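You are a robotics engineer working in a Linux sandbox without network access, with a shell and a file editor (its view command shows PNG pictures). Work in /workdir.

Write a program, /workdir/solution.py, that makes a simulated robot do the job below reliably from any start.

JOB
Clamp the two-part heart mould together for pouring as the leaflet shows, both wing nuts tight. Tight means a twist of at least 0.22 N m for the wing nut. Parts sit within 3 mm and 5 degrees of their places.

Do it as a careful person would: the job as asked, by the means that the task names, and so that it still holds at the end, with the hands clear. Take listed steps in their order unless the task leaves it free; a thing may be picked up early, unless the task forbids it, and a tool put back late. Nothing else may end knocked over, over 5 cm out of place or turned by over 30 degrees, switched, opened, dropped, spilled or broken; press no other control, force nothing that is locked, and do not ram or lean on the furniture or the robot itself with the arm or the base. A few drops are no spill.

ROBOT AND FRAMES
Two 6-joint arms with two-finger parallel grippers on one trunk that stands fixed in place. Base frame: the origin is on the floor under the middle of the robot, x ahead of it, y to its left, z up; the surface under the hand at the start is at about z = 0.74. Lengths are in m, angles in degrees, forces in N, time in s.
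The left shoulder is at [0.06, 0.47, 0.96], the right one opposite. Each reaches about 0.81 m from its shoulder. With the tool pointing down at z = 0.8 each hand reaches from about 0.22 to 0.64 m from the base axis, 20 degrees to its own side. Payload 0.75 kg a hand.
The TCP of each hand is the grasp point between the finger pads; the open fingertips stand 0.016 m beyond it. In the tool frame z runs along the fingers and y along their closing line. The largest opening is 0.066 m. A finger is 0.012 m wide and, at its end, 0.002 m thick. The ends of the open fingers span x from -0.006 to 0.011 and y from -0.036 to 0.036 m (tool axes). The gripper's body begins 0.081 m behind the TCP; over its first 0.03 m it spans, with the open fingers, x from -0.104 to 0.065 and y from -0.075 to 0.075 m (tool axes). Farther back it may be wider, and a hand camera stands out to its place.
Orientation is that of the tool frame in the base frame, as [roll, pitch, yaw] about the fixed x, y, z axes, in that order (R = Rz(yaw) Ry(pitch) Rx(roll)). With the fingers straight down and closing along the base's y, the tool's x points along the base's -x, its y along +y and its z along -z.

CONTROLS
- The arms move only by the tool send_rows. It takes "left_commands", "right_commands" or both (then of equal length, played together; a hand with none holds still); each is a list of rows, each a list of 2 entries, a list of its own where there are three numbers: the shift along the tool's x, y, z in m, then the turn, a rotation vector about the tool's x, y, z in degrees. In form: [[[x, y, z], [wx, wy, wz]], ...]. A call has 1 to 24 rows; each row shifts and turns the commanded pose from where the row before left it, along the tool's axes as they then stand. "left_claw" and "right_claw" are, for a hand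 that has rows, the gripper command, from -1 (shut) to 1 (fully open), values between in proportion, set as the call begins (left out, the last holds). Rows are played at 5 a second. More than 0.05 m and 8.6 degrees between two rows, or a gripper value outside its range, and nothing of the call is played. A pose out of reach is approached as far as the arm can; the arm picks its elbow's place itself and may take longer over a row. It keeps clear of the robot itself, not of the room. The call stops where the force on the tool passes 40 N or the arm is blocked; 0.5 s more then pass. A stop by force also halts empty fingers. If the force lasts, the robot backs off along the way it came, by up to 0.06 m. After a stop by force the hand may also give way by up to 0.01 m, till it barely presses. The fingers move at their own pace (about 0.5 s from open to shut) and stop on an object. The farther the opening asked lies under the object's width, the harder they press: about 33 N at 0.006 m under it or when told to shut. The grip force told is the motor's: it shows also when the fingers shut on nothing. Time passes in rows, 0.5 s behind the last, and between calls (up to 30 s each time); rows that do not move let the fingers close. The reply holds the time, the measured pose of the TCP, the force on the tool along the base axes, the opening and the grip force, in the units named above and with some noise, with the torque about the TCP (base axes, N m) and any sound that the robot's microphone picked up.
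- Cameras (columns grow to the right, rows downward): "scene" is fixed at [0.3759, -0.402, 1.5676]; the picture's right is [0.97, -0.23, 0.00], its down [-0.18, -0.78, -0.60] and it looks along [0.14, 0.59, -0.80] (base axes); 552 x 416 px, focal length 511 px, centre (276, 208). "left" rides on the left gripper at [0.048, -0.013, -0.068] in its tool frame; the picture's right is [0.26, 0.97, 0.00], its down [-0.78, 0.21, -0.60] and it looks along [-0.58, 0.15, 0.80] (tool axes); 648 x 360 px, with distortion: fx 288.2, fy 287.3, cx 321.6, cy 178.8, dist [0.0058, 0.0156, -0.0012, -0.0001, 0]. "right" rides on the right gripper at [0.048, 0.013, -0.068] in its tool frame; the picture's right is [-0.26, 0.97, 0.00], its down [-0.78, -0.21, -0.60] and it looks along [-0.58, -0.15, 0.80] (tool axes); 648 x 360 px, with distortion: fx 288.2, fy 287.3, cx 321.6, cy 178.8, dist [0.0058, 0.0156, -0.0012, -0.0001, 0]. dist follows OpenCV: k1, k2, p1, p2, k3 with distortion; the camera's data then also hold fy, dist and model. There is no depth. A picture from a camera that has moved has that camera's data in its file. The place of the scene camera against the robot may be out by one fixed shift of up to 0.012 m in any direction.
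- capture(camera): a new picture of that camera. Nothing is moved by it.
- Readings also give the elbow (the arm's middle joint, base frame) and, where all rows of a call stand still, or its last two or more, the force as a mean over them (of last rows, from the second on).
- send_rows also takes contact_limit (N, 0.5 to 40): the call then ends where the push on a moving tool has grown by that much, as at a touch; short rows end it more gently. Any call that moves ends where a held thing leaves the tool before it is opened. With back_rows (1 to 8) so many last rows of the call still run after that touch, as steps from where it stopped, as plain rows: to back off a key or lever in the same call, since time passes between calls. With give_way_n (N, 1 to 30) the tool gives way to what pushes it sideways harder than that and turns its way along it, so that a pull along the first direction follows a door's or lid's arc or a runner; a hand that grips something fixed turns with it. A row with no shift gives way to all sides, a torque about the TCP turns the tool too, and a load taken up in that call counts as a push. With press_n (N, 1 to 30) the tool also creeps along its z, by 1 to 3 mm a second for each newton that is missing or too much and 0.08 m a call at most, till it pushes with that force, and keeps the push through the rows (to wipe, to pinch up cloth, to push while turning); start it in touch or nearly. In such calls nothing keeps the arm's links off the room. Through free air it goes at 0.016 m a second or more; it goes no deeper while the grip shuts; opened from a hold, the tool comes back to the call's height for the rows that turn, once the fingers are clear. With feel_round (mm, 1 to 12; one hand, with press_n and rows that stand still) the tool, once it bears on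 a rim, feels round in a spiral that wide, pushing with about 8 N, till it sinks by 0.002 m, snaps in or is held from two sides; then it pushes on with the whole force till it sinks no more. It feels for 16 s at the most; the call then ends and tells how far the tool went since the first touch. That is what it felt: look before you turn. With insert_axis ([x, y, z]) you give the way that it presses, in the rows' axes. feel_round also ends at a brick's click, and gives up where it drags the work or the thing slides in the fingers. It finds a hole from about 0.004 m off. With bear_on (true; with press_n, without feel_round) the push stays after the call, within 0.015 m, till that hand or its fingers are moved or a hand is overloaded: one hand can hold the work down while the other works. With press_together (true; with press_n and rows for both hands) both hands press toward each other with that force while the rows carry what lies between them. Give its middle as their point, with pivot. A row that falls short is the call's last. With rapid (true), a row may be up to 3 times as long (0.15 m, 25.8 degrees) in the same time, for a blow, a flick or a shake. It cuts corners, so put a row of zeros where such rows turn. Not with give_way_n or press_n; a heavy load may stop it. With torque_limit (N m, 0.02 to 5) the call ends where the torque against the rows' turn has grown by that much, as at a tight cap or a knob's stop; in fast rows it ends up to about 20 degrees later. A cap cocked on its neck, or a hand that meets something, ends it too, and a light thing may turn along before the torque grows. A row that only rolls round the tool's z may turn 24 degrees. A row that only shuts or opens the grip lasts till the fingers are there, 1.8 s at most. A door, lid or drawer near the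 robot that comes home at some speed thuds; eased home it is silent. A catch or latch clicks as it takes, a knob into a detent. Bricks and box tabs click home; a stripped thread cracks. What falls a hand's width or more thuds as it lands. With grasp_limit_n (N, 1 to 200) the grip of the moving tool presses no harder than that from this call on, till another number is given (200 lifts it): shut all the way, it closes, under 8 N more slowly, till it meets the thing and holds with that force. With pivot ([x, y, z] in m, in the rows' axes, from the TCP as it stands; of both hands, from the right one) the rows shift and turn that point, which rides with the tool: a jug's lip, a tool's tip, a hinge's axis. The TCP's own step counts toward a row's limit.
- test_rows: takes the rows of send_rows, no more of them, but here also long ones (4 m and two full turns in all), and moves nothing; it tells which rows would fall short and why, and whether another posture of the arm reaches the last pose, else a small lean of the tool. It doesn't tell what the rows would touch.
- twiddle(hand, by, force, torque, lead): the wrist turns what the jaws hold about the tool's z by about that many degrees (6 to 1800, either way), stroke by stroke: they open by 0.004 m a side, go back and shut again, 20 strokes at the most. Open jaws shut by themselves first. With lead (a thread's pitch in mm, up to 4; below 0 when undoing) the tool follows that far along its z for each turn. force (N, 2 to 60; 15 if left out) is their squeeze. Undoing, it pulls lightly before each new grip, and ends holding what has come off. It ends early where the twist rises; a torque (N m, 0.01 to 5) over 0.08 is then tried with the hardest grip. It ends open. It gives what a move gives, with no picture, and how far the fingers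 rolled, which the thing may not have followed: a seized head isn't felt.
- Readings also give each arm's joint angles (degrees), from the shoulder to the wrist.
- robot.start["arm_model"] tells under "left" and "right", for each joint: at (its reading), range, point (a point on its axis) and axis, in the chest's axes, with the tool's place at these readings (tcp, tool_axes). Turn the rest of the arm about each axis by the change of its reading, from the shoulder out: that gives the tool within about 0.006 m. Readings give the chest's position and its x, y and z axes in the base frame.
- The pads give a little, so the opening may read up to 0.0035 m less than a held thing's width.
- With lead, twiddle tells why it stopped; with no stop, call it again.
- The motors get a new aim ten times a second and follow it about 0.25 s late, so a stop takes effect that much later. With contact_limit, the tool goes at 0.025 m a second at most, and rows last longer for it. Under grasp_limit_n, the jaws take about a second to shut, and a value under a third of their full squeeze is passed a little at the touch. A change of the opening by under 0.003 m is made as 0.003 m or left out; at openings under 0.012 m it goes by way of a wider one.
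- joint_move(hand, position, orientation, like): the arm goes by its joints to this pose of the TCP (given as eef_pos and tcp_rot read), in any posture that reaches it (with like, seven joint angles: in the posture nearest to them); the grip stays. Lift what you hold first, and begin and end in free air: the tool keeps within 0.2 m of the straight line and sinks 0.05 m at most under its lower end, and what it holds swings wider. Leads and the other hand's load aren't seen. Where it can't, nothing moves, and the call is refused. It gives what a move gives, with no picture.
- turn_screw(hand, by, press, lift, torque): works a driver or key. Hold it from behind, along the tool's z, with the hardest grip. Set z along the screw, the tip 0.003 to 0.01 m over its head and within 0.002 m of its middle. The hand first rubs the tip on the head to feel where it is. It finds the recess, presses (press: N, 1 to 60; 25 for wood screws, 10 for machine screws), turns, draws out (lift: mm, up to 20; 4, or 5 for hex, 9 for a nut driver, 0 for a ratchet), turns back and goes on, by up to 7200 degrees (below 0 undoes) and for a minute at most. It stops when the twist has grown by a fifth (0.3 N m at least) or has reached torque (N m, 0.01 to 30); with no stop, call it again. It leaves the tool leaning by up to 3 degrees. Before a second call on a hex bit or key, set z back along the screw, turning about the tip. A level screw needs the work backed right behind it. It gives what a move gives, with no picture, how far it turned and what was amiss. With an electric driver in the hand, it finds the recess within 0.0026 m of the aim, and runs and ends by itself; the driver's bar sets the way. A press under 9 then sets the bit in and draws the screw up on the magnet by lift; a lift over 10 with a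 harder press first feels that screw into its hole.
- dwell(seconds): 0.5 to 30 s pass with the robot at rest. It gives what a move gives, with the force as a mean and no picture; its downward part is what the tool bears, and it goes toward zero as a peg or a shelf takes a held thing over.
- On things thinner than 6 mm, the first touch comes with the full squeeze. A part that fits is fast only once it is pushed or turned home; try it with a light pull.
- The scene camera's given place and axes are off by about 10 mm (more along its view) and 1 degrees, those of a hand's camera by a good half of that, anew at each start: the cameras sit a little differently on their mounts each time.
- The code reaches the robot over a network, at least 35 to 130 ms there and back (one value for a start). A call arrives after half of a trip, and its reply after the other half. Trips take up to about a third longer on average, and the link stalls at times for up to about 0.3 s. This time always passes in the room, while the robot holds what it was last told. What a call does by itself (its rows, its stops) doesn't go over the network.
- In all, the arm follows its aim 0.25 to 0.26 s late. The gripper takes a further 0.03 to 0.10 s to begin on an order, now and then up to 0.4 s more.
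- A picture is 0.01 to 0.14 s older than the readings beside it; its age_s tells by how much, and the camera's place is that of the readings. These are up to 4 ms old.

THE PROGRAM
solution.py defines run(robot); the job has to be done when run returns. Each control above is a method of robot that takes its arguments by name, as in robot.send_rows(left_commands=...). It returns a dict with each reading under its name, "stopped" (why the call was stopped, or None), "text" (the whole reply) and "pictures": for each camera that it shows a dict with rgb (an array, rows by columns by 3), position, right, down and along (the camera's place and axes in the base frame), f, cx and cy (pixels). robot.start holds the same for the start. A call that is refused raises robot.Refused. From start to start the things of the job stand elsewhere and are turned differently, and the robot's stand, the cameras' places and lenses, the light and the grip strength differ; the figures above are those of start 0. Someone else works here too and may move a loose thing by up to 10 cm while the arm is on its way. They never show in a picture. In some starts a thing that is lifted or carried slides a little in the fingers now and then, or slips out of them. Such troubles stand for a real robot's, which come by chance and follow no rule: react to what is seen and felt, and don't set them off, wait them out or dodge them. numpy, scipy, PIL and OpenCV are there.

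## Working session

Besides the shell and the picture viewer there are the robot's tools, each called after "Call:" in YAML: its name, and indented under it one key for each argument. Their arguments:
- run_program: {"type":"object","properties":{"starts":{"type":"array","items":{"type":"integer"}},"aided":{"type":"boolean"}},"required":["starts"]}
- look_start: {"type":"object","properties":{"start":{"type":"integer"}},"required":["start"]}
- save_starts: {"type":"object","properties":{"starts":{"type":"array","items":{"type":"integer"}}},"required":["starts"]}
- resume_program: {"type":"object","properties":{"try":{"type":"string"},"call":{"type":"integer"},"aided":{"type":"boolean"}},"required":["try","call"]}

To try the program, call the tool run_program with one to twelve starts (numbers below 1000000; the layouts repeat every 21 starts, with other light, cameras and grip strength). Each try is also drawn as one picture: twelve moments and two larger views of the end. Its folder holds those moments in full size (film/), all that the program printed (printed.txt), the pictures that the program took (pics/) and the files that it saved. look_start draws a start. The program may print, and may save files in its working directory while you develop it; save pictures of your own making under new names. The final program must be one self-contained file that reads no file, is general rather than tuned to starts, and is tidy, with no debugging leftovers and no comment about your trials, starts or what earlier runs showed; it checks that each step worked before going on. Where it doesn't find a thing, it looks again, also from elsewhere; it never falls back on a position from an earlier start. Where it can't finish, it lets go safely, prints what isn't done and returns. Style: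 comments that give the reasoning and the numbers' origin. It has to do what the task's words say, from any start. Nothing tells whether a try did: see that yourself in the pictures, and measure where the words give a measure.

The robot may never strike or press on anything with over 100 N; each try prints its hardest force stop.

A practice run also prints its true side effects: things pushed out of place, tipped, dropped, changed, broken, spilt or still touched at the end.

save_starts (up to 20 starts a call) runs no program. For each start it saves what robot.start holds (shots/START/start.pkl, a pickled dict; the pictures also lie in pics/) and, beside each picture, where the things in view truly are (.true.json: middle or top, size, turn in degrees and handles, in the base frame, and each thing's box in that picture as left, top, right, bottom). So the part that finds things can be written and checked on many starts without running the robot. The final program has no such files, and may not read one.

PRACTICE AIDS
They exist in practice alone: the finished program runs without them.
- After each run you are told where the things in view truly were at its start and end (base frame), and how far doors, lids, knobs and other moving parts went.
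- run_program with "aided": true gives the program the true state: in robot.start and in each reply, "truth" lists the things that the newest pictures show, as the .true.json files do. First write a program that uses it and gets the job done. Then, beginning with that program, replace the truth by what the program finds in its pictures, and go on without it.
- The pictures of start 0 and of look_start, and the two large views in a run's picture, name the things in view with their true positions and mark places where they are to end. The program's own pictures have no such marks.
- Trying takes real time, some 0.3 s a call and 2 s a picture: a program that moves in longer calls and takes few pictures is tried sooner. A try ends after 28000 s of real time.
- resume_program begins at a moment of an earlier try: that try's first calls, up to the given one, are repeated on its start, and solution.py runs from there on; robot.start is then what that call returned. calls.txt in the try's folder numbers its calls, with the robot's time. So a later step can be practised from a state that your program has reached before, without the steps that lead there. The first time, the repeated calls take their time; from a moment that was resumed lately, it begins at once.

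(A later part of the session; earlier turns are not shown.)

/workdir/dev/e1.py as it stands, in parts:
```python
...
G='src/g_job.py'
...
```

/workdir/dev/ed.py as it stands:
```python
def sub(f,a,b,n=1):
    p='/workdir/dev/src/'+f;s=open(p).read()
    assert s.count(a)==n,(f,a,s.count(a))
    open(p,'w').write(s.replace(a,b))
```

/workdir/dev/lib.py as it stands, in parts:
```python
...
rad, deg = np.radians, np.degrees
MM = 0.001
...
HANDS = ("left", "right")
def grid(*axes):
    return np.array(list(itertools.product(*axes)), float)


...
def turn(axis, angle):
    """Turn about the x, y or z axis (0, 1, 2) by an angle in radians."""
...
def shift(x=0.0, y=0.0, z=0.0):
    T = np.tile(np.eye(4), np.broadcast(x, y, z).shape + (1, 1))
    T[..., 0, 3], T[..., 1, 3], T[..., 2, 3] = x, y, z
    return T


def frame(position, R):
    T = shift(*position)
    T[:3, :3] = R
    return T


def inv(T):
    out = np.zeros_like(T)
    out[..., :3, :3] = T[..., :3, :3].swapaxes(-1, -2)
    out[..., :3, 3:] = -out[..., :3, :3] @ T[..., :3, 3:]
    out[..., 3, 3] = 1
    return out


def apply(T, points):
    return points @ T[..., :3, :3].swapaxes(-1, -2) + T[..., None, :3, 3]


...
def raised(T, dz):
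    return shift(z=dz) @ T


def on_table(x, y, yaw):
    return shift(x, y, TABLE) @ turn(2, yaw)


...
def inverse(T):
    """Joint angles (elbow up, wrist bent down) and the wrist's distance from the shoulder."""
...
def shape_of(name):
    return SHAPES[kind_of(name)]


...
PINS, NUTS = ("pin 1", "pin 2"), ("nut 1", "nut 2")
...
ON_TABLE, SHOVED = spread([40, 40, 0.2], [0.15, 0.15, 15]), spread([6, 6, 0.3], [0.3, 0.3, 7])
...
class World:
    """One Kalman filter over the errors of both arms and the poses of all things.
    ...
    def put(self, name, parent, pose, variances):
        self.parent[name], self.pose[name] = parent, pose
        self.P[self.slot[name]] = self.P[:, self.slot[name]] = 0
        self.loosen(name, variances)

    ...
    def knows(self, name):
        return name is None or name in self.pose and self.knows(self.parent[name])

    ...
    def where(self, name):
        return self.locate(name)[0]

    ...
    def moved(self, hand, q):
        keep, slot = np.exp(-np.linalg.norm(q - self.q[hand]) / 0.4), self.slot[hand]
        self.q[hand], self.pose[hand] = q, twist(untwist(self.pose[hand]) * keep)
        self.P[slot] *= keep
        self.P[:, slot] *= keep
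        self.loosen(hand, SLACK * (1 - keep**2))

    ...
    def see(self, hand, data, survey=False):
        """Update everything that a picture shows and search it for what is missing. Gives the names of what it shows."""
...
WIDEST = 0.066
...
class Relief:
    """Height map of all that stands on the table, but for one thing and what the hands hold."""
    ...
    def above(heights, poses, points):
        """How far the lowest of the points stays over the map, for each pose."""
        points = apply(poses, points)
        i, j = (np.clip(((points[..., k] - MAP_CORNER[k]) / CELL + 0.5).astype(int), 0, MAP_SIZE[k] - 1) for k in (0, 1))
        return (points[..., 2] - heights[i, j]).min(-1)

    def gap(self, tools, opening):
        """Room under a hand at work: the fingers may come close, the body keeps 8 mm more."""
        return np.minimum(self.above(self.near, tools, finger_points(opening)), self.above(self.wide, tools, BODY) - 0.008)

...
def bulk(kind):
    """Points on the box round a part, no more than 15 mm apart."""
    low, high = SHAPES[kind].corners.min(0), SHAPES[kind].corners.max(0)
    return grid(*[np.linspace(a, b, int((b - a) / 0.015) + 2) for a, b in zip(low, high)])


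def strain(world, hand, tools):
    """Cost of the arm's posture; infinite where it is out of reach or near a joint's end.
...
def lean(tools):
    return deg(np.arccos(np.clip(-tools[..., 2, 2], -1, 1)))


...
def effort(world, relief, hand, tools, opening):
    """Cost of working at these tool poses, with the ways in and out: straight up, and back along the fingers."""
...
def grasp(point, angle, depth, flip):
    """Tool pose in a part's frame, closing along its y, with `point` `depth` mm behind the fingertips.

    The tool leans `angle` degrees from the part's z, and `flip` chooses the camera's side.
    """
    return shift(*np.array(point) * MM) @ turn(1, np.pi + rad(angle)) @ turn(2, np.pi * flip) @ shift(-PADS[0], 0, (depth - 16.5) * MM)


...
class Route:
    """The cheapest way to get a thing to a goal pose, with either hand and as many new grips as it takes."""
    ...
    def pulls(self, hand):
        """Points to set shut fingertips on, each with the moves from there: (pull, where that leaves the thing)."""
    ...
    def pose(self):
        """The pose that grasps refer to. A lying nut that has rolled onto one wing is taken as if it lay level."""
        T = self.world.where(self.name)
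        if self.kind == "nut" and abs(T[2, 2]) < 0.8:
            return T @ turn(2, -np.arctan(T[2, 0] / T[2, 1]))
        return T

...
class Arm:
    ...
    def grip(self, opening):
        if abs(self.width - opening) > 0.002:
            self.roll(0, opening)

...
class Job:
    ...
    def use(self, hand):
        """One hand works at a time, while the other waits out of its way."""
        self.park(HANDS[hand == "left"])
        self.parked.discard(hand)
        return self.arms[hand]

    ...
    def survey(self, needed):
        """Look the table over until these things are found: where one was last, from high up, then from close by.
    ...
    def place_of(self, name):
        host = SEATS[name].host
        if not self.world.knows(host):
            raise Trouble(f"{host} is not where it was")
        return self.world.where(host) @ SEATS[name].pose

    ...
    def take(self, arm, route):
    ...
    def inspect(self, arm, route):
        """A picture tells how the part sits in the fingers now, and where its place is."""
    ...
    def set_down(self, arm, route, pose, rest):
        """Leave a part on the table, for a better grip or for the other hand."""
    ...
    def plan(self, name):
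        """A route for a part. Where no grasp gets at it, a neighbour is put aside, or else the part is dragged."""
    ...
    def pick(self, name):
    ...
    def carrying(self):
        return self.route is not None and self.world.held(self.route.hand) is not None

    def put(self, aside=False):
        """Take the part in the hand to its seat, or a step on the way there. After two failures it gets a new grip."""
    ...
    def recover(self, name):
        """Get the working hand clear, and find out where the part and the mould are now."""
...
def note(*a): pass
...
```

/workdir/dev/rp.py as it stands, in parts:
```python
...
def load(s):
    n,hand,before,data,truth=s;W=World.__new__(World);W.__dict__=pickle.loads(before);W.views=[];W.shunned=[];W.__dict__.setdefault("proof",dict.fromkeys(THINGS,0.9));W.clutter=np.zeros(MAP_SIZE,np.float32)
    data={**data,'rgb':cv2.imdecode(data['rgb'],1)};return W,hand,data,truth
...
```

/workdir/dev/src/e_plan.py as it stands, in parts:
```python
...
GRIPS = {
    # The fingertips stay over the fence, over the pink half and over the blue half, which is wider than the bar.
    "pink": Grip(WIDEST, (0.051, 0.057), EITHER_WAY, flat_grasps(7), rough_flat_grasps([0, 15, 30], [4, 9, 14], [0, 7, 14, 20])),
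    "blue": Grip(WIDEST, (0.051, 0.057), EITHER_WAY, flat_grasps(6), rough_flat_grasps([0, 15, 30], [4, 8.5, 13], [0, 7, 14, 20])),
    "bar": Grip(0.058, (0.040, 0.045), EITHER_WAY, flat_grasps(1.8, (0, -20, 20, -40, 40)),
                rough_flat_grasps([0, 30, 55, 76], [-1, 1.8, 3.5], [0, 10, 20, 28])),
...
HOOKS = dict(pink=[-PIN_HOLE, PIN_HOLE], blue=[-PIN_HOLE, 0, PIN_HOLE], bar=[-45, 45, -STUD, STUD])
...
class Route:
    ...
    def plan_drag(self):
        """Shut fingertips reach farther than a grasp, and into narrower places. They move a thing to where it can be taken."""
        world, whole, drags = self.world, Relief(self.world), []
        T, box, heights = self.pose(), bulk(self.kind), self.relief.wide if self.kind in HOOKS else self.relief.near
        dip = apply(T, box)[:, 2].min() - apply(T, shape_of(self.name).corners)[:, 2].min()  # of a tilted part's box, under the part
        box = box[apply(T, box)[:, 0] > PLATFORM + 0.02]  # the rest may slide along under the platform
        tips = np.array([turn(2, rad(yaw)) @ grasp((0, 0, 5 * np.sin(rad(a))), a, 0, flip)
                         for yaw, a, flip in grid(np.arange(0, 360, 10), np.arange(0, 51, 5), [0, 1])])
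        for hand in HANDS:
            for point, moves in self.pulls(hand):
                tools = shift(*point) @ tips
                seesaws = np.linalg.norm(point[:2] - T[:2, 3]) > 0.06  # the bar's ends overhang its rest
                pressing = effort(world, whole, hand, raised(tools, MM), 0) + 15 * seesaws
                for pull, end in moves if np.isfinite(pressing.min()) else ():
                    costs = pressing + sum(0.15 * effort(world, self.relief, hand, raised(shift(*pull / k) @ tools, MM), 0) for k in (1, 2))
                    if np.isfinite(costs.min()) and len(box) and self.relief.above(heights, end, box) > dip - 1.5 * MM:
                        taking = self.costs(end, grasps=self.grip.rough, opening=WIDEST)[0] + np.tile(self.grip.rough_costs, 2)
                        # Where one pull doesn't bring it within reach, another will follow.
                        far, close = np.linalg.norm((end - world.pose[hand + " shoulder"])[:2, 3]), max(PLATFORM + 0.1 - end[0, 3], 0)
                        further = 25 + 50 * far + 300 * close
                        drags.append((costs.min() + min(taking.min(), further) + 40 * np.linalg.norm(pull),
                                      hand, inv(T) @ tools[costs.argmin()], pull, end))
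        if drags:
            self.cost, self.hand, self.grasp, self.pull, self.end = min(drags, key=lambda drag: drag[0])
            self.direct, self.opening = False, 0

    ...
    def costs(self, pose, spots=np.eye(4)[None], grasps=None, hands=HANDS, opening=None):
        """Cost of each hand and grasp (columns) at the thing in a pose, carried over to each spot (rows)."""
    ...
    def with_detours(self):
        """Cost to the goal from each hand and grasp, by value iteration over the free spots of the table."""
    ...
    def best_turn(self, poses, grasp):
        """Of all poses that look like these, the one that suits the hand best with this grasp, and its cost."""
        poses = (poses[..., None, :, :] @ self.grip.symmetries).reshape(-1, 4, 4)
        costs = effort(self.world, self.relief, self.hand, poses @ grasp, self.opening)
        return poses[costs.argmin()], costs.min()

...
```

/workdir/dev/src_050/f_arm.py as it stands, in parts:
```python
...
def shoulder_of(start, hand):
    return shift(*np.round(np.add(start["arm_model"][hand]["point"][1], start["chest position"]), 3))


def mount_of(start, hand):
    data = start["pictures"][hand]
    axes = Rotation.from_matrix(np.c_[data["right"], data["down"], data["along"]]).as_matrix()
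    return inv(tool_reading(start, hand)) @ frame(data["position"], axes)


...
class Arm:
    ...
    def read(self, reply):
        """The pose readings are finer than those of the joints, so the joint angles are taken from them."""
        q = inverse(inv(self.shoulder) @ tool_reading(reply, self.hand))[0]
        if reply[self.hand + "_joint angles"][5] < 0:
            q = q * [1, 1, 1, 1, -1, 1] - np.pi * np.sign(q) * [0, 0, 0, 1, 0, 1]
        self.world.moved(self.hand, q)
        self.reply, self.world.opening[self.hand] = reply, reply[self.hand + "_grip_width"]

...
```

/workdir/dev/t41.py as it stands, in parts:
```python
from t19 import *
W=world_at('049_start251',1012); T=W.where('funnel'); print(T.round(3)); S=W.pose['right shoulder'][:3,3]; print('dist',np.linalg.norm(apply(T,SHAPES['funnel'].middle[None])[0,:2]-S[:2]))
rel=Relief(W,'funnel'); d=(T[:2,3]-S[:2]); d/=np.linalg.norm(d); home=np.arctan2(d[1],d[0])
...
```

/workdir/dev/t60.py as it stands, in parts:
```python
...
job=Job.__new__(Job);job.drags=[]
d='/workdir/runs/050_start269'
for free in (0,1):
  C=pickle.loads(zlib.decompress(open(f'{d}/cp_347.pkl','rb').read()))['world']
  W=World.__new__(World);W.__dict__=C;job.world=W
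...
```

```bash
cd /workdir/dev; export OMP_NUM_THREADS=1; ls ../runs/050_start269/pics | sed -n '1,4p'; ls ../runs/050_start269/pics | grep png | tr '\n' ' ' | cut -c1-2200 | tail -c 900; echo; cat ../runs/050_start269/pics/$(ls ../runs/050_start269/pics | grep json | sed -n 20p) | head -c 700; echo; sed -n '/def doubt/,/def attach/p' src/d_world.py; grep -n "def mount_of" -A12 src/*.py | cut -c1-170; awk '$1>=387&&$1<=412' ../runs/050_start269/out.txt | cut -c1-200
```

```text
000_left.json
000_left.png
000_right.json
000_right.png
right.png 365_right.png 375_right.png 382_right.png 388_right.png 393_right.png 396_right.png 412_right.png 415_right.png 418_right.png 421_right.png 437_right.png 440_right.png 444_left.png 451_left.png 455_right.png 462_left.png 467_right.png 470_right.png 473_right.png 476_right.png 479_right.png 482_right.png 487_left.png 490_left.png 493_left.png 497_right.png 500_right.png 503_right.png 508_right.png 511_right.png 514_right.png 518_left.png 521_left.png 524_left.png 527_left.png 530_left.png 534_left.png 538_right.png 541_right.png 544_right.png 548_left.png 552_left.png 556_left.png 560_right.png 567_left.png 571_right.png 579_left.png 583_right.png 586_right.png 589_right.png 592_right.png 595_right.png 598_right.png 603_left.png 606_left.png 609_left.png 613_right.png 616_right.png 619_right.png 623_right.png 626_right.png 630_right.png 634_left.png 637_left.png 640_left.png 64

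{"position": [0.3617, -0.4574, 0.9727], "right": [0.4651, 0.8851, -0.0184], "down": [0.83, -0.4432, -0.3387], "along": [-0.3079, 0.1422, -0.9407], "f": 288.2, "cx": 321.6, "cy": 178.8, "fy": 287.3, "dist": [0.0058, 0.0156, -0.0012, -0.0001, 0], "model": "radial", "age_s": 0.022}
    def doubt(self, name):
        """Forget a thing that may never have been where it seemed."""
        if self.knows(name):
            self.forget(name)
        if name in self.last:
            self.doubted.append((kind_of(name), self.last[name][:2, 3]))

    def knows(self, name):
        return name is None or name in self.pose and self.knows(self.parent[name])

    def things(self):
        return [name for name in THINGS if self.knows(name)]

    def held(self, hand):
        return next((name for name in THINGS if self.parent.get(name) == hand), None)

    def stack(self):
        """The slabs of the mould so far, from the bottom up."""
        return ["base"] + [name for name in ("pink", "blue", "bar") if self.parent.get(name) == SEATS[name].host]

    def state(self):
        return dict(self.parent), dict(self.pose), dict(self.offsets), self.P.copy()

    def restore(self, state):
        self.parent, self.pose, self.offsets, self.P = map(copy.copy, state)

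    def on_stud(self, name):
        return name in NUTS and self.parent.get(name) == "base"

    def shape(self, name):
        """The silicone halves give by 2 mm in a grip."""
        return shape_of(name).squeezed(53.9 * MM) if name in SOFT and self.parent[name] in HANDS else shape_of(name)

    def locate(self, name):
        """Pose in the base frame, and how the errors move it (as a twist about the frame's origin)."""
        if name is None:
            return np.eye(4), np.zeros((6, len(self.P)))
        T, J = self.locate(self.parent[name])
        if name.endswith("joints"):
            hand = name.split()[0]
            q = self.q[hand] + self.offsets[hand]
            tool, shoulder = T @ forward(q), T[:3, 3]
            arm = T @ turn(2, q[0])
            elbow, wrist = arm @ turn(1, q[1] + KNEE) @ shift(z=UPPER), tool @ shift(z=-HAND) @ turn(2, -q[5])
            axes = np.array([arm[:3, 2], arm[:3, 1], arm[:3, 1], (arm @ turn(1, q[1] + q[2]))[:3, 2], wrist[:3, 1], wrist[:3, 2]])
            J[:, self.slot[name]] = np.c_[np.cross([shoulder, shoulder, elbow[:3, 3]] + [wrist[:3, 3]] * 3, axes), axes].T
            return tool, J
        R, T = T[:3, :3], T @ self.pose[name]
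        J[:, self.slot[name]] = np.block([[R, np.cross(T[:3, 3], R.T).T], [np.zeros((3, 3)), R]])
        return T, J

    def where(self, name):
        return self.locate(name)[0]

    def relative(self, viewer, name):
        """A node's pose in another's frame, and how the errors nudge it."""
        (A, JA), (B, JB) = self.locate(viewer), self.locate(name)
        J = JB - JA
        return inv(A) @ B, np.vstack([A[:3, :3].T @ (J[:3] + np.cross(J[3:].T, B[:3, 3]).T), A[:3, :3].T @ J[3:]])

    def attach(self, name, parent):
src/f_arm.py:24:def mount_of(start, hand):
src/f_arm.py-25-    data = start["pictures"][hand]
src/f_arm.py-26-    axes = Rotation.from_matrix(np.c_[data["right"], data["down"], data["along"]]).as_matrix()
src/f_arm.py-27-    return inv(tool_reading(start, hand)) @ frame(data["position"], axes)
src/f_arm.py-28-
src/f_arm.py-29-
src/f_arm.py-30-def across(way, length):
src/f_arm.py-31-    """Weights for the errors that count on a line of approach. A turn about it counts at a lever of `length`."""
src/f_arm.py-32-    weights = np.zeros((6, 6))
src/f_arm.py-33-    weights[:3, :3], weights[3:, 3:] = np.eye(3) - np.outer(way, way), length * np.outer(way, way) + 0.005 * np.eye(3)
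src/f_arm.py-34-    return weights
src/f_arm.py-35-
src/f_arm.py-36-
 387 TROUBLE missed bar
 390 travel 1 0.012
 393   see r base:0.66/49[ 4.8 -0.9 -0.3 -0.2  0.1] bar!:0.20/220
 393 travel 1 0.012
 396   found bar 0.79 [ 0.68 -0.02  0.75]
 396   see r base:0.60/52[ 4.8 -0.9 -0.3 -0.1  0.1] bar:0.79/220[ 5.3 -1.3 -0.5 -0.6 -0.3]
 396 travel 1 0.012
 397 travel 1 0.012
 400   see l base:0.94/204[ 4.8 -1.  -0.4 -0.2  0.1] pink!:0.00/79
 400 route bar left inf False [-11.   0.  19.] 50.0
 400 TROUBLE bar is out of reach
 403 travel 1 0.012
 406   see l base:0.94/202[ 4.8 -1.  -0.4 -0.2  0.1] pink!:0.00/74
 406 travel 1 0.012
 407 travel 1 0.012
 410   found bar 0.82 [ 0.68 -0.02  0.75]
 410   see r block:0.96/61 bar:0.82/220[ 4.6 -1.2  0.7 -0.6 -0.1]
 410 route bar left inf False [-11.   0.  19.] 50.0
 410 TROUBLE bar is out of reach
```

Call:
save_starts:
  starts: [269]

```text
shots/269: start.pkl, pics/000_scene.true.json, pics/000_right.true.json, pics/000_left.true.json
```

```bash
cd /workdir/dev; export OMP_NUM_THREADS=1; sed -n 1,23p src/f_arm.py; cat > t64.py <<'E'
from t19 import *
import json,glob
S=pickle.load(open('/workdir/shots/269/start.pkl','rb'))
d='/workdir/runs/050_start269'
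C=pickle.loads(zlib.decompress(open(f'{d}/cp_347.pkl','rb').read()))['world']
W=World.__new__(World);W.__dict__=C;W.viewed=W.bare.copy();job=Job.__new__(Job);job.drags=[];job.world=W
P=W.pose['bar'].copy()
for f in sorted(glob.glob(d+'/pics/*_*.json')):
    n,h=f.split('/')[-1][:-5].split('_')
    if not n.isdigit() or h=='scene' or not 369<=int(n)<=400: continue
    D=json.load(open(f));D['rgb']=cv2.imread(f[:-4]+'png')[...,::-1].copy()
    cam=frame(D['position'],Rotation.from_matrix(np.c_[D['right'],D['down'],D['along']]).as_matrix())
    q,_=inverse(inv(shoulder_of(S,h))@cam@inv(mount_of(S,h)));W.moved(h,q);W.opening[h]=0.066;W.watched='bar'
    if int(n)==369: W.put('bar',None,shift(-0.012,0)@P,4*SHOVED)
    sh=W.see(h,D); T=W.where('bar') if W.knows('bar') else np.eye(4)
    print(n,h,sh,(T[:3,3]*1e3).round(1),deg(np.arctan2(T[1,0],T[0,0])).round(1),deg(np.arccos(T[2,2])).round(1),W.pose['rest'][:3,3]*1e3)
R=job.plan('bar');print(R.hand,R.cost,R.pull,R.grasp[:3,3]*1e3)
print(W.pose['right shoulder'][:3,3],deg(W.offsets['right']))
pickle.dump({k:v for k,v in W.__dict__.items() if k!='picture'},open('/tmp/w269.pkl','wb'))
E
python t64.py
```

```text
# ---------------------------------------------------------------- moving an arm

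class Trouble(Exception):
    """A step did not work out. The job looks again and tries it anew."""


class Refusal(Trouble):
    """The robot would not make a move."""


DOWN = np.array([0, 0, -1.0])


def tool_reading(reply, hand):
    return frame(reply[hand + "_eef_pos"], Rotation.from_euler("xyz", reply[hand + "_tcp_rot"], degrees=True).as_matrix())


def shoulder_of(start, hand):
    return shift(*np.round(np.add(start["arm_model"][hand]["point"][1], start["chest position"]), 3))


375 right [] [657.2 -55.4 752. ] 105.7 0.1 [657.23 -55.38 739.97]
382 right ['base'] [657.2 -55.4 752. ] 105.7 0.1 [657.23 -55.38 739.97]
388 right ['base', 'blue', 'funnel', 'nut 2'] [657.2 -55.4 752. ] 105.7 0.1 [657.23 -55.39 739.98]
393 right ['bar', 'block'] [657.1 -55.5 752. ] 105.7 0.1 [657.13 -55.47 740.03]
396 right ['bar', 'block'] [657.1 -55.5 752.1] 105.7 0.1 [657.07 -55.51 740.06]
right 12.691386594771119 [-0.04 -0.    0.  ] [-47.03   7.93  25.89]
[ 0.06 -0.47  0.96] [-0.42  0.28 -0.17  1.3  -1.25  0.19]
```

```bash
cd /workdir/dev; export OMP_NUM_THREADS=1; python - <<'E'
s=open('t64.py').read()
s=s.replace("for f in sorted(glob.glob(d+'/pics/*_*.json')):\n    n,h=f.split('/')[-1][:-5].split('_')\n    if not n.isdigit() or h=='scene' or not 369<=int(n)<=400: continue",
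"""F=sorted([f for f in glob.glob(d+'/pics/*_*.json') if '/000_' not in f],key=lambda f:int(f.split('/')[-1].split('_')[0]))
N=[l.split()[0] for l in open(d+'/out.txt') if '  see ' in l];print(len(F),len(N))
for f,n in zip(F,N):
    h=f.split('/')[-1][:-5].split('_')[1]
    if not 369<=int(n)<=400: continue""")
open('t64.py','w').write(s)
E
python t64.py
```

```text
254 254
369 right ['bar', 'block'] [649.  -57.8 752. ] 101.9 0.1 [657.22 -55.25 739.98]
372 right ['base', 'blue', 'bar', 'block'] [649.2 -57.8 752.1] 101.8 0.1 [657.23 -55.24 739.98]
375 right ['bar', 'block'] [649.1 -57.7 752. ] 101.7 0.1 [657.2  -55.22 739.99]
378 right ['bar'] [649.1 -57.7 752.1] 101.7 0.1 [657.21 -55.22 739.98]
393 right ['base', 'blue', 'block'] [649.1 -57.7 752.1] 101.7 0.1 [657.22 -55.22 739.98]
396 right ['base', 'blue', 'block', 'bar'] [679.6 -19.3 751.6] 71.4 13.6 [657.22 -55.22 739.98]
400 left ['base', 'blue', 'block', 'funnel'] [679.6 -19.3 751.6] 71.4 13.6 [657.21 -55.2  739.98]
left inf None [-10.58   0.    18.69]
[ 0.06 -0.47  0.96] [-0.42  0.3  -0.15  1.32 -1.32  0.18]
```

```bash
cd /workdir/dev; export OMP_NUM_THREADS=1; cat > t65.py <<'E'
from t19 import *
W=World.__new__(World);W.__dict__=pickle.load(open('/tmp/w269.pkl','rb'));job=Job.__new__(Job);job.drags=[];job.world=W
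T=W.where('bar');print(T.round(3)); print(apply(T,np.array([[-94,-22,0],[-94,22,0],[94,-22,0],[94,22,0]])*MM)*1e3)
R=Route(W,'bar',job.place_of('bar'));whole=Relief(W)
tips = np.array([turn(2, rad(yaw)) @ grasp((0, 0, 5 * np.sin(rad(a))), a, 0, flip) for yaw, a, flip in grid(np.arange(0, 360, 10), np.arange(0, 51, 5), [0, 1])])
for point,moves in R.pulls('right'):
    tools=shift(*point)@tips
    print(point*1e3, strain(W,'right',tools).min(), effort(W,whole,'right',raised(tools,MM),0).min(), effort(W,R.relief,'right',raised(tools,MM),0).min(),[round(R.relief.above(R.relief.wide,e,bulk('bar'))*1e3,1) for _,e in moves])
tools=(T@R.grip.symmetries[:,None]@R.grip.rough).reshape(-1,4,4);tools=tools[lean(tools)<58]
s=strain(W,'right',tools);ok=np.isfinite(s);print(ok.sum(),np.sort(R.relief.gap(tools[ok],WIDEST))[-5:]*1e3)
E
python t65.py
```

```text
[[ 0.32 -0.92  0.24  0.68]
 [ 0.94  0.33 -0.01 -0.02]
 [-0.07  0.22  0.97  0.75]
 [ 0.    0.    0.    1.  ]]
[[ 669.9  -115.31  753.48]
 [ 629.5  -100.94  763.36]
 [ 729.77   62.38  739.82]
 [ 689.37   76.75  749.7 ]]
[667.19 -61.85 762.63] 2.8952040087288697 inf inf [np.float64(-4.7), np.float64(-5.7), np.float64(-4.7), np.float64(-4.7), np.float64(-2.8), np.float64(-3.8)]
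[695.85  23.22 756.09] inf inf inf [np.float64(-5.7), np.float64(-9.0), np.float64(-6.9), np.float64(-8.0), np.float64(-4.7), np.float64(-5.7)]
[656.68 -93.04 765.03] 1.3686615943602498 inf 4.126103483438118 [np.float64(-2.8), np.float64(-2.8), np.float64(-36.0), np.float64(-1.7), np.float64(-2.8), np.float64(-3.8)]
[706.36  54.41 753.7 ] inf inf inf [np.float64(-5.7), np.float64(-6.8), np.float64(-4.7), np.float64(-6.9), np.float64(-2.8), np.float64(-3.8)]
3 [-0.64  2.08  3.73]
```

```bash
cd /workdir/dev; export OMP_NUM_THREADS=1; cat > /tmp/e.py <<'E'
from ed import sub
sub('e_plan.py','''        world, whole, drags = self.world, Relief(self.world), []
        T, box, heights = self.pose(), bulk(self.kind), self.relief.wide if self.kind in HOOKS else self.relief.near
        dip = apply(T, box)[:, 2].min() - apply(T, shape_of(self.name).corners)[:, 2].min()  # of a tilted part's box, under the part
''','''        world, T, box, drags = self.world, self.pose(), bulk(self.kind), []
        around, heights = (self.relief, self.relief.wide) if self.kind in HOOKS else (Relief(world), self.relief.near)
        dip = apply(T, box)[:, 2].min() - apply(T, shape_of(self.name).corners)[:, 2].min()  # of a tilted part's box, under the part
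        dip -= 0.03 * np.linalg.norm(T[:2, 2]) * (self.kind in HOOKS)  # a slab that leans on something slides over it
''')
sub('e_plan.py','effort(world, whole, hand, raised(tools, MM), 0) + 15','effort(world, around, hand, raised(tools, MM), 0) + 15')
E
PYTHONPATH=. python /tmp/e.py; cat > x_near.py <<'E'

def MAIN(job):
    W = job.world; job.survey(["base"])
    if W.where('bar')[0, 3] > 0.632:
        for k in range(8):
            try:
                job.survey(['bar']); job.pick('bar')
                if job.carrying():
                    job.put(aside=True); note('BAR DONE', W.where('bar')[:3, 3]); break
                note('BAR', W.where('bar')[:3, 3] * 1000)
            except Trouble as t: note('TROUBLE', t); job.recover('bar')
        return
    name = min(NUTS, key=lambda n: W.where(n)[0, 3]); G = GRIPS['nut']; keep = G.costs.copy(), G.rough_costs.copy()
    for k in range(4):
        if W.knows(name) and W.where(name)[2, 2] > 0.9: break
        job.survey([name]); job.pick(name); job.put(aside=True)
    job.survey([name]); note('STANDS', W.where(name)[:3, 2:])
    route = Route(W, name, job.place_of(name)); route.with_detours(); job.route = route
    hub = G.rough[-17:]; y = float(np.clip(W.where(name)[1, 3], -0.12, 0.12)); pose = on_table(0.226, y, 0.)
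    c = route.costs(route.pose(), grasps=hub, opening=WIDEST)[0] + route.costs(raised(pose, 0.001), grasps=hub, opening=WIDEST)[0]
    k = c.argmin(); route.hand, route.grasp, route.rough, route.opening = HANDS[k // 17], hub[k % 17], True, WIDEST; note('HUB', c.min(), route.hand, lean(route.grasp))
    arm = job.use(route.hand); W.watched = name; job.take(arm, route); job.inspect(arm, route)
    pose = route.best_turn(raised(pose, 0.001), inv(W.pose[name]))[0]; pose = raised(pose, -0.001)
    job.set_down(arm, route, pose, pose); job.survey([name]); note('NEAR', W.where(name)[:3])
    for k in range(3):
        try:
            job.survey([name]); job.pick(name)
            if job.carrying(): job.put(aside=True); job.survey([name]); note('NUT DONE', W.where(name)[:3, 2:]); break
        except Trouble as t: note('TROUBLE', t); job.recover(name)
E
./mk.py extra=x_near.py tr=5 n=330; python t65.py >/dev/null; python - <<'E'
from t19 import *
W=World.__new__(World);W.__dict__=pickle.load(open('/tmp/w269.pkl','rb'));job=Job.__new__(Job);job.drags=[];job.world=W
R=job.plan('bar');print(R.hand,R.cost,R.pull,R.grasp[:3,3]*1e3)
E
```

```text
right 26.00594664365692 [-0.04 -0.    0.  ] [-85.4    9.17  23.76]
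```

Call:
run_program:
  starts: [269,290,311,275,278,281]
  aided: true

```text
start 269: the program ran to its end; ended at 116 s after 110 calls; force stops 0; side effects: none; picture: runs/052_start269/film.png
truly, at the start (base frame, m): clamp base middle [0.444, -0.038, 0.774], turned 107.0 degrees; pink mould half middle [0.428, 0.147, 0.75], turned 28.0 degrees; core pin middle [0.689, -0.201, 0.765], turned -86.0 degrees; core pin middle [0.691, -0.241, 0.765], turned -86.0 degrees; blue mould half middle [0.68, 0.208, 0.749], turned 59.0 degrees; clamp bar middle [0.652, -0.054, 0.756], turned -74.0 degrees; pouring funnel middle [0.489, -0.223, 0.765], turned -154.0 degrees; wing nut middle [0.415, -0.376, 0.748], turned 61.0 degrees; wing nut middle [0.41, -0.271, 0.748], turned 93.0 degrees; clamp bar rest middle [0.652, -0.054, 0.746], turned -74.0 degrees; cottage ridge beam middle [0.564, 0.36, 0.746], turned -90.0 degrees
truly, at the end (base frame, m): clamp base middle [0.444, -0.038, 0.774], turned 107.0 degrees; pink mould half middle [0.428, 0.147, 0.75], turned 28.0 degrees; blue mould half middle [0.68, 0.208, 0.749], turned 59.0 degrees; clamp bar middle [0.325, -0.254, 0.744], turned 81.0 degrees; pouring funnel middle [0.489, -0.223, 0.765], turned -154.0 degrees; wing nut middle [0.415, -0.376, 0.748], turned 61.0 degrees; wing nut middle [0.41, -0.271, 0.748], turned 93.0 degrees; clamp bar rest middle [0.627, -0.061, 0.746], turned -90.0 degrees; parts block middle [0.692, -0.246, 0.75], turned -86.0 degrees; cottage roof slab middle [0.564, 0.433, 0.754], turned 90.0 degrees; cottage ridge beam middle [0.564, 0.36, 0.746], turned -90.0 degrees; cottage roof slab middle [0.564, 0.512, 0.754], turned -90.0 degrees

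start 290: the program ran to its end; ended at 105 s after 105 calls; force stops 0; side effects: none; picture: runs/052_start290/film.png
truly, at the start (base frame, m): clamp base middle [0.444, -0.038, 0.774], turned 107.0 degrees; pink mould half middle [0.428, 0.147, 0.75], turned 28.0 degrees; core pin middle [0.689, -0.201, 0.765], turned -86.0 degrees; core pin middle [0.692, -0.24, 0.765], turned -86.0 degrees; blue mould half middle [0.68, 0.208, 0.749], turned 59.0 degrees; clamp bar middle [0.652, -0.054, 0.756], turned -74.0 degrees; pouring funnel middle [0.489, -0.222, 0.765], turned -154.0 degrees; wing nut middle [0.415, -0.376, 0.748], turned 61.0 degrees; wing nut middle [0.41, -0.271, 0.748], turned 93.0 degrees; clamp bar rest middle [0.652, -0.054, 0.746], turned -74.0 degrees; parts block middle [0.692, -0.245, 0.75], turned -86.0 degrees
truly, at the end (base frame, m): clamp base middle [0.444, -0.038, 0.774], turned 107.0 degrees; pink mould half middle [0.428, 0.147, 0.75], turned 28.0 degrees; core pin middle [0.689, -0.201, 0.765], turned -86.0 degrees; core pin middle [0.692, -0.24, 0.765], turned -86.0 degrees; blue mould half middle [0.68, 0.208, 0.749], turned 59.0 degrees; clamp bar middle [0.328, -0.255, 0.744], turned 81.0 degrees; pouring funnel middle [0.489, -0.222, 0.765], turned -154.0 degrees; wing nut middle [0.415, -0.376, 0.748], turned 61.0 degrees; wing nut middle [0.41, -0.271, 0.748], turned 93.0 degrees; clamp bar rest middle [0.627, -0.06, 0.746], turned -90.0 degrees; parts block middle [0.692, -0.245, 0.75], turned -86.0 degrees; cottage roof slab middle [0.564, 0.433, 0.754], turned 90.0 degrees; cottage ridge beam middle [0.564, 0.361, 0.746], turned -90.0 degrees; cottage roof slab middle [0.564, 0.513, 0.754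], turned -90.0 degrees

start 311: the program ran to its end; ended at 88 s after 81 calls; force stops 0; side effects: none; picture: runs/052_start311/film.png
truly, at the start (base frame, m): clamp base middle [0.444, -0.038, 0.774], turned 107.0 degrees; pink mould half middle [0.428, 0.147, 0.75], turned 28.0 degrees; core pin middle [0.689, -0.201, 0.765], turned -86.0 degrees; core pin middle [0.692, -0.24, 0.765], turned -86.0 degrees; blue mould half middle [0.68, 0.208, 0.749], turned 59.0 degrees; clamp bar middle [0.652, -0.054, 0.756], turned -74.0 degrees; pouring funnel middle [0.489, -0.222, 0.765], turned -154.0 degrees; wing nut middle [0.415, -0.376, 0.748], turned 61.0 degrees; wing nut middle [0.41, -0.271, 0.748], turned 93.0 degrees; cottage ridge beam middle [0.564, 0.361, 0.746], turned -90.0 degrees; clamp bar rest middle [0.652, -0.054, 0.746], turned -74.0 degrees; parts block middle [0.692, -0.245, 0.75], turned -86.0 degrees
truly, at the end (base frame, m): clamp base middle [0.444, -0.038, 0.774], turned 107.0 degrees; pink mould half middle [0.428, 0.147, 0.75], turned 28.0 degrees; blue mould half middle [0.68, 0.208, 0.749], turned 59.0 degrees; clamp bar middle [0.355, -0.285, 0.744], turned 80.0 degrees; pouring funnel middle [0.489, -0.222, 0.765], turned -154.0 degrees; wing nut middle [0.415, -0.376, 0.748], turned 61.0 degrees; wing nut middle [0.41, -0.271, 0.748], turned 93.0 degrees; clamp bar rest middle [0.639, -0.052, 0.746], turned -84.0 degrees; parts block middle [0.692, -0.245, 0.75], turned -86.0 degrees; cottage roof slab middle [0.564, 0.433, 0.754], turned 90.0 degrees; cottage ridge beam middle [0.564, 0.361, 0.746], turned -90.0 degrees; cottage roof slab middle [0.564, 0.513, 0.754], turned -90.0 degrees

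start 275: the program ran to its end; ended at 131 s after 108 calls; force stops 0; side effects: none; picture: runs/052_start275/film.png
truly, at the start (base frame, m): clamp base middle [0.436, -0.011, 0.774], turned 83.0 degrees; pink mould half middle [0.456, 0.248, 0.75], turned 79.0 degrees; core pin middle [0.579, -0.12, 0.765], turned -91.0 degrees; core pin middle [0.578, -0.16, 0.765], turned -91.0 degrees; blue mould half middle [0.608, 0.273, 0.749], turned 77.0 degrees; clamp bar middle [0.577, 0.028, 0.756], turned -116.0 degrees; pouring funnel middle [0.441, -0.223, 0.765], turned 131.0 degrees; wing nut middle [0.503, -0.336, 0.748], turned 156.0 degrees; wing nut middle [0.284, -0.036, 0.748], turned -170.0 degrees; parts block middle [0.578, -0.165, 0.75], turned -91.0 degrees; clamp bar rest middle [0.577, 0.028, 0.746], turned -116.0 degrees
truly, at the end (base frame, m): clamp base middle [0.436, -0.011, 0.774], turned 83.0 degrees; pink mould half middle [0.456, 0.248, 0.75], turned 79.0 degrees; blue mould half middle [0.608, 0.273, 0.749], turned 77.0 degrees; clamp bar middle [0.577, 0.028, 0.756], turned -116.0 degrees; pouring funnel middle [0.441, -0.223, 0.765], turned 131.0 degrees; wing nut middle [0.503, -0.336, 0.748], turned 156.0 degrees; wing nut middle [0.38, -0.358, 0.75], turned -10.0 degrees; parts block middle [0.578, -0.165, 0.75], turned -91.0 degrees; cottage ridge beam middle [0.514, 0.41, 0.746], turned -90.0 degrees; cottage roof slab middle [0.514, 0.483, 0.754], turned 90.0 degrees; cottage roof slab middle [0.514, 0.562, 0.754], turned -90.0 degrees; clamp bar rest middle [0.577, 0.028, 0.746], turned -116.0 degrees

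start 278: the program ran to its end; ended at 127 s after 109 calls; force stops 0; side effects: none; picture: runs/052_start278/film.png
truly, at the start (base frame, m): clamp base middle [0.404, 0.005, 0.774], turned 32.0 degrees; pink mould half middle [0.317, 0.217, 0.75], turned 80.0 degrees; core pin middle [0.562, -0.143, 0.765], turned -102.0 degrees; core pin middle [0.554, -0.183, 0.765], turned -102.0 degrees; blue mould half middle [0.446, 0.295, 0.749], turned 67.0 degrees; clamp bar middle [0.594, 0.045, 0.756], turned -93.0 degrees; pouring funnel middle [0.289, -0.246, 0.765], turned 37.0 degrees; wing nut middle [0.635, -0.105, 0.748], turned 95.0 degrees; wing nut middle [0.57, -0.324, 0.748], turned 21.0 degrees; parts block middle [0.553, -0.188, 0.75], turned -102.0 degrees; clamp bar rest middle [0.594, 0.045, 0.746], turned -93.0 degrees
truly, at the end (base frame, m): clamp base middle [0.404, 0.005, 0.774], turned 32.0 degrees; pink mould half middle [0.317, 0.217, 0.75], turned 80.0 degrees; core pin middle [0.562, -0.143, 0.765], turned -102.0 degrees; blue mould half middle [0.446, 0.295, 0.749], turned 67.0 degrees; clamp bar middle [0.594, 0.045, 0.756], turned -93.0 degrees; pouring funnel middle [0.289, -0.246, 0.765], turned 37.0 degrees; wing nut middle [0.635, -0.105, 0.748], turned 95.0 degrees; wing nut middle [0.548, 0.231, 0.75], turned 61.0 degrees; cottage ridge beam middle [0.514, 0.41, 0.746], turned -90.0 degrees; clamp bar rest middle [0.594, 0.045, 0.746], turned -93.0 degrees; cottage roof heart middle [0.649, 0.422, 0.764], turned -90.0 degrees; cottage roof slab middle [0.514, 0.483, 0.754], turned 90.0 degrees; cottage chimney middle [0.649, 0.497, 0.756], turned -90.0 degrees; cottage roof slab middle [0.514,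 0.562, 0.754], turned -90.0 degrees; heart mould leaflet middle [0.784, -0.025, 0.873], turned -94.0 degrees; battery tea light middle [0.649, 0.568, 0.759], turned -90.0 degrees

start 281: the program ran to its end; ended at 134 s after 115 calls; force stops 0; side effects: none; picture: runs/052_start281/film.png
truly, at the start (base frame, m): clamp base middle [0.426, -0.04, 0.774], turned 153.0 degrees; pink mould half middle [0.415, 0.114, 0.75], turned 166.0 degrees; core pin middle [0.579, -0.137, 0.765], turned -90.0 degrees; core pin middle [0.579, -0.177, 0.765], turned -90.0 degrees; blue mould half middle [0.578, 0.226, 0.749], turned 20.0 degrees; clamp bar middle [0.601, 0.068, 0.756], turned -94.0 degrees; pouring funnel middle [0.329, -0.248, 0.765], turned 82.0 degrees; wing nut middle [0.507, -0.243, 0.748], turned 73.0 degrees; wing nut middle [0.656, -0.195, 0.748], turned -44.0 degrees; parts block middle [0.579, -0.182, 0.75], turned -90.0 degrees; clamp bar rest middle [0.601, 0.068, 0.746], turned -94.0 degrees
truly, at the end (base frame, m): clamp base middle [0.426, -0.04, 0.774], turned 153.0 degrees; pink mould half middle [0.415, 0.114, 0.75], turned 166.0 degrees; core pin middle [0.579, -0.177, 0.765], turned -90.0 degrees; blue mould half middle [0.578, 0.226, 0.749], turned 20.0 degrees; clamp bar middle [0.601, 0.068, 0.756], turned -94.0 degrees; pouring funnel middle [0.329, -0.248, 0.765], turned 82.0 degrees; wing nut middle [0.426, -0.316, 0.75], turned -19.0 degrees; wing nut middle [0.656, -0.195, 0.748], turned -44.0 degrees; parts block middle [0.579, -0.182, 0.75], turned -90.0 degrees; cottage ridge beam middle [0.514, 0.41, 0.746], turned -90.0 degrees; cottage roof slab middle [0.514, 0.483, 0.754], turned 90.0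 degrees; cottage roof slab middle [0.514, 0.562, 0.754], turned -90.0 degrees; clamp bar rest middle [0.601, 0.068, 0.746], turned -94.0 degrees
```

```bash
cd /workdir/runs; for s in 269 290 311 275 278 281; do echo "## $s"; grep -E "route|TROUBLE|BAR|NUT|HUB|NEAR|width|Error| drag" 052_start$s/out.txt | cut -c1-90; done
```

```text
## 269
  20 route bar right 12.6 False [-47.   8.  26.] 40.0
  36   drag [ 3.06 -1.18  0.72] [15.9, 10.6, -4.8]
  37   drag [ 3.44 -1.28  0.86] [14.3, 10.4, -5.4]
  38   drag [ 3.62 -0.84  0.74] [14.1, 9.5, -4.9]
  39   drag [ 3.51 -0.9   0.74] [14.2, 8.8, -4.7]
  40   drag [ 1.33 -0.22 -4.03] [12.4, 9.0, -6.1]
  48 BAR [647.87 -57.55 752.3 ]
  48 route bar right 10.0 True [-48.   8.  26.] 40.0
  62   drag [ 2.92 -0.2   0.71] [14.0, 8.4, -4.2]
  63   drag [ 3.67 -0.75  0.69] [13.6, 8.5, -4.2]
  64   drag [ 3.42 -1.27  0.58] [12.2, 7.9, -4.4]
  65   drag [ 3.67 -0.87  0.68] [12.8, 7.7, -4.3]
  66   drag [ 2.87 -0.75  0.94] [12.4, 7.6, -4.9]
  74 BAR [630.74 -62.27 752.32]
  74 route bar right 18.4 True [85. -3. 10.] 36.0
  87 width 0.0432
 109 BAR DONE [ 0.33 -0.25  0.74]
## 290
  20 route bar right 12.9 False [-47.   8.  26.] 40.0
  34   drag [ 3.33 -1.05  0.93] [15.4, 10.0, -5.2]
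  35   drag [ 2.74 -1.22  1.01] [14.7, 9.0, -4.5]
  36   drag [ 3.16 -0.69  1.09] [12.7, 8.2, -4.8]
  37   drag [ 3.37 -1.06  0.99] [13.2, 9.1, -4.8]
  38   drag [ 0.88  0.42 -2.81] [13.5, 9.1, -5.7]
  46 BAR [648.83 -57.53 752.24]
  46 route bar right 10.2 True [-48.   8.  26.] 40.0
  59   drag [ 2.93 -0.54  0.48] [15.3, 8.1, -5.0]
  60   drag [ 2.89 -0.88  0.76] [14.1, 9.2, -5.0]
  61   drag [ 3.67 -0.61  0.77] [13.0, 9.2, -4.3]
  62   drag [ 3.74 -0.72  0.87] [13.0, 8.0, -4.1]
  63   drag [ 3.47 -0.2   0.75] [12.2, 7.8, -4.4]
  71 BAR [631.23 -62.18 752.27]
  71 route bar right 18.6 True [82. -5. 10.] 36.0
  82 width 0.0429
 104 BAR DONE [ 0.33 -0.26  0.74]
## 311
  20 route bar right 12.8 False [-47.   8.  26.] 40.0
  34   drag [ 3.08 -1.15  0.89] [15.2, 9.5, -4.8]
  35   drag [ 3.49 -1.24  0.87] [15.4, 8.4, -5.6]
  36   drag [ 3.82 -0.7   0.97] [14.2, 8.9, -4.5]
  37   drag [ 3.02 -1.36  0.94] [13.0, 8.5, -5.2]
  38   drag [ 3.42 -1.61  0.83] [12.9, 8.5, -4.1]
  46 BAR [640.39 -59.12 752.26]
  46 route bar right 19.8 True [82. -6. 12.] 40.0
  57 width 0.0431
  80 BAR DONE [ 0.36 -0.29  0.74]
## 275
  20 route nut 1 right 7.1 False [ 0. 11. 16.] 70.0
  33 width 0.0377
  51 HUB 0.33108550784785395 right 10.000000000000012
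  63 width 0.0159
  80 NEAR [[-1.    0.06  0.    0.23]
  80 route nut 1 right 14.2 True [ 0.  0. 19.] 10.0
  91 width 0.0159
 108 NUT DONE [[ 0.    0.38]
## 278
  20 route nut 2 right 9.7 False [ 0. 11. 16.] 70.0
  33 width 0.0374
  52 HUB 0.27590525040047487 left 10.000000000000012
  64 width 0.0158
  81 NEAR [[-1.   -0.    0.    0.23]
  81 route nut 2 left 15.2 True [ 0.  0. 19.] 10.0
  92 width 0.0158
 109 NUT DONE [[0.   0.56]
## 281
  20 route nut 2 right 7.3 False [ 0. 11. 15.] 75.0
  33 width 0.0376
  52 HUB 0.3434977618809098 right 10.000000000000012
  64 width 0.0158
  83 NEAR [[-1.    0.09  0.    0.23]
  83 route nut 2 right 14.3 True [ 0.  0. 19.] 10.0
  97 width 0.0158
 115 NUT DONE [[-0.    0.42]
```

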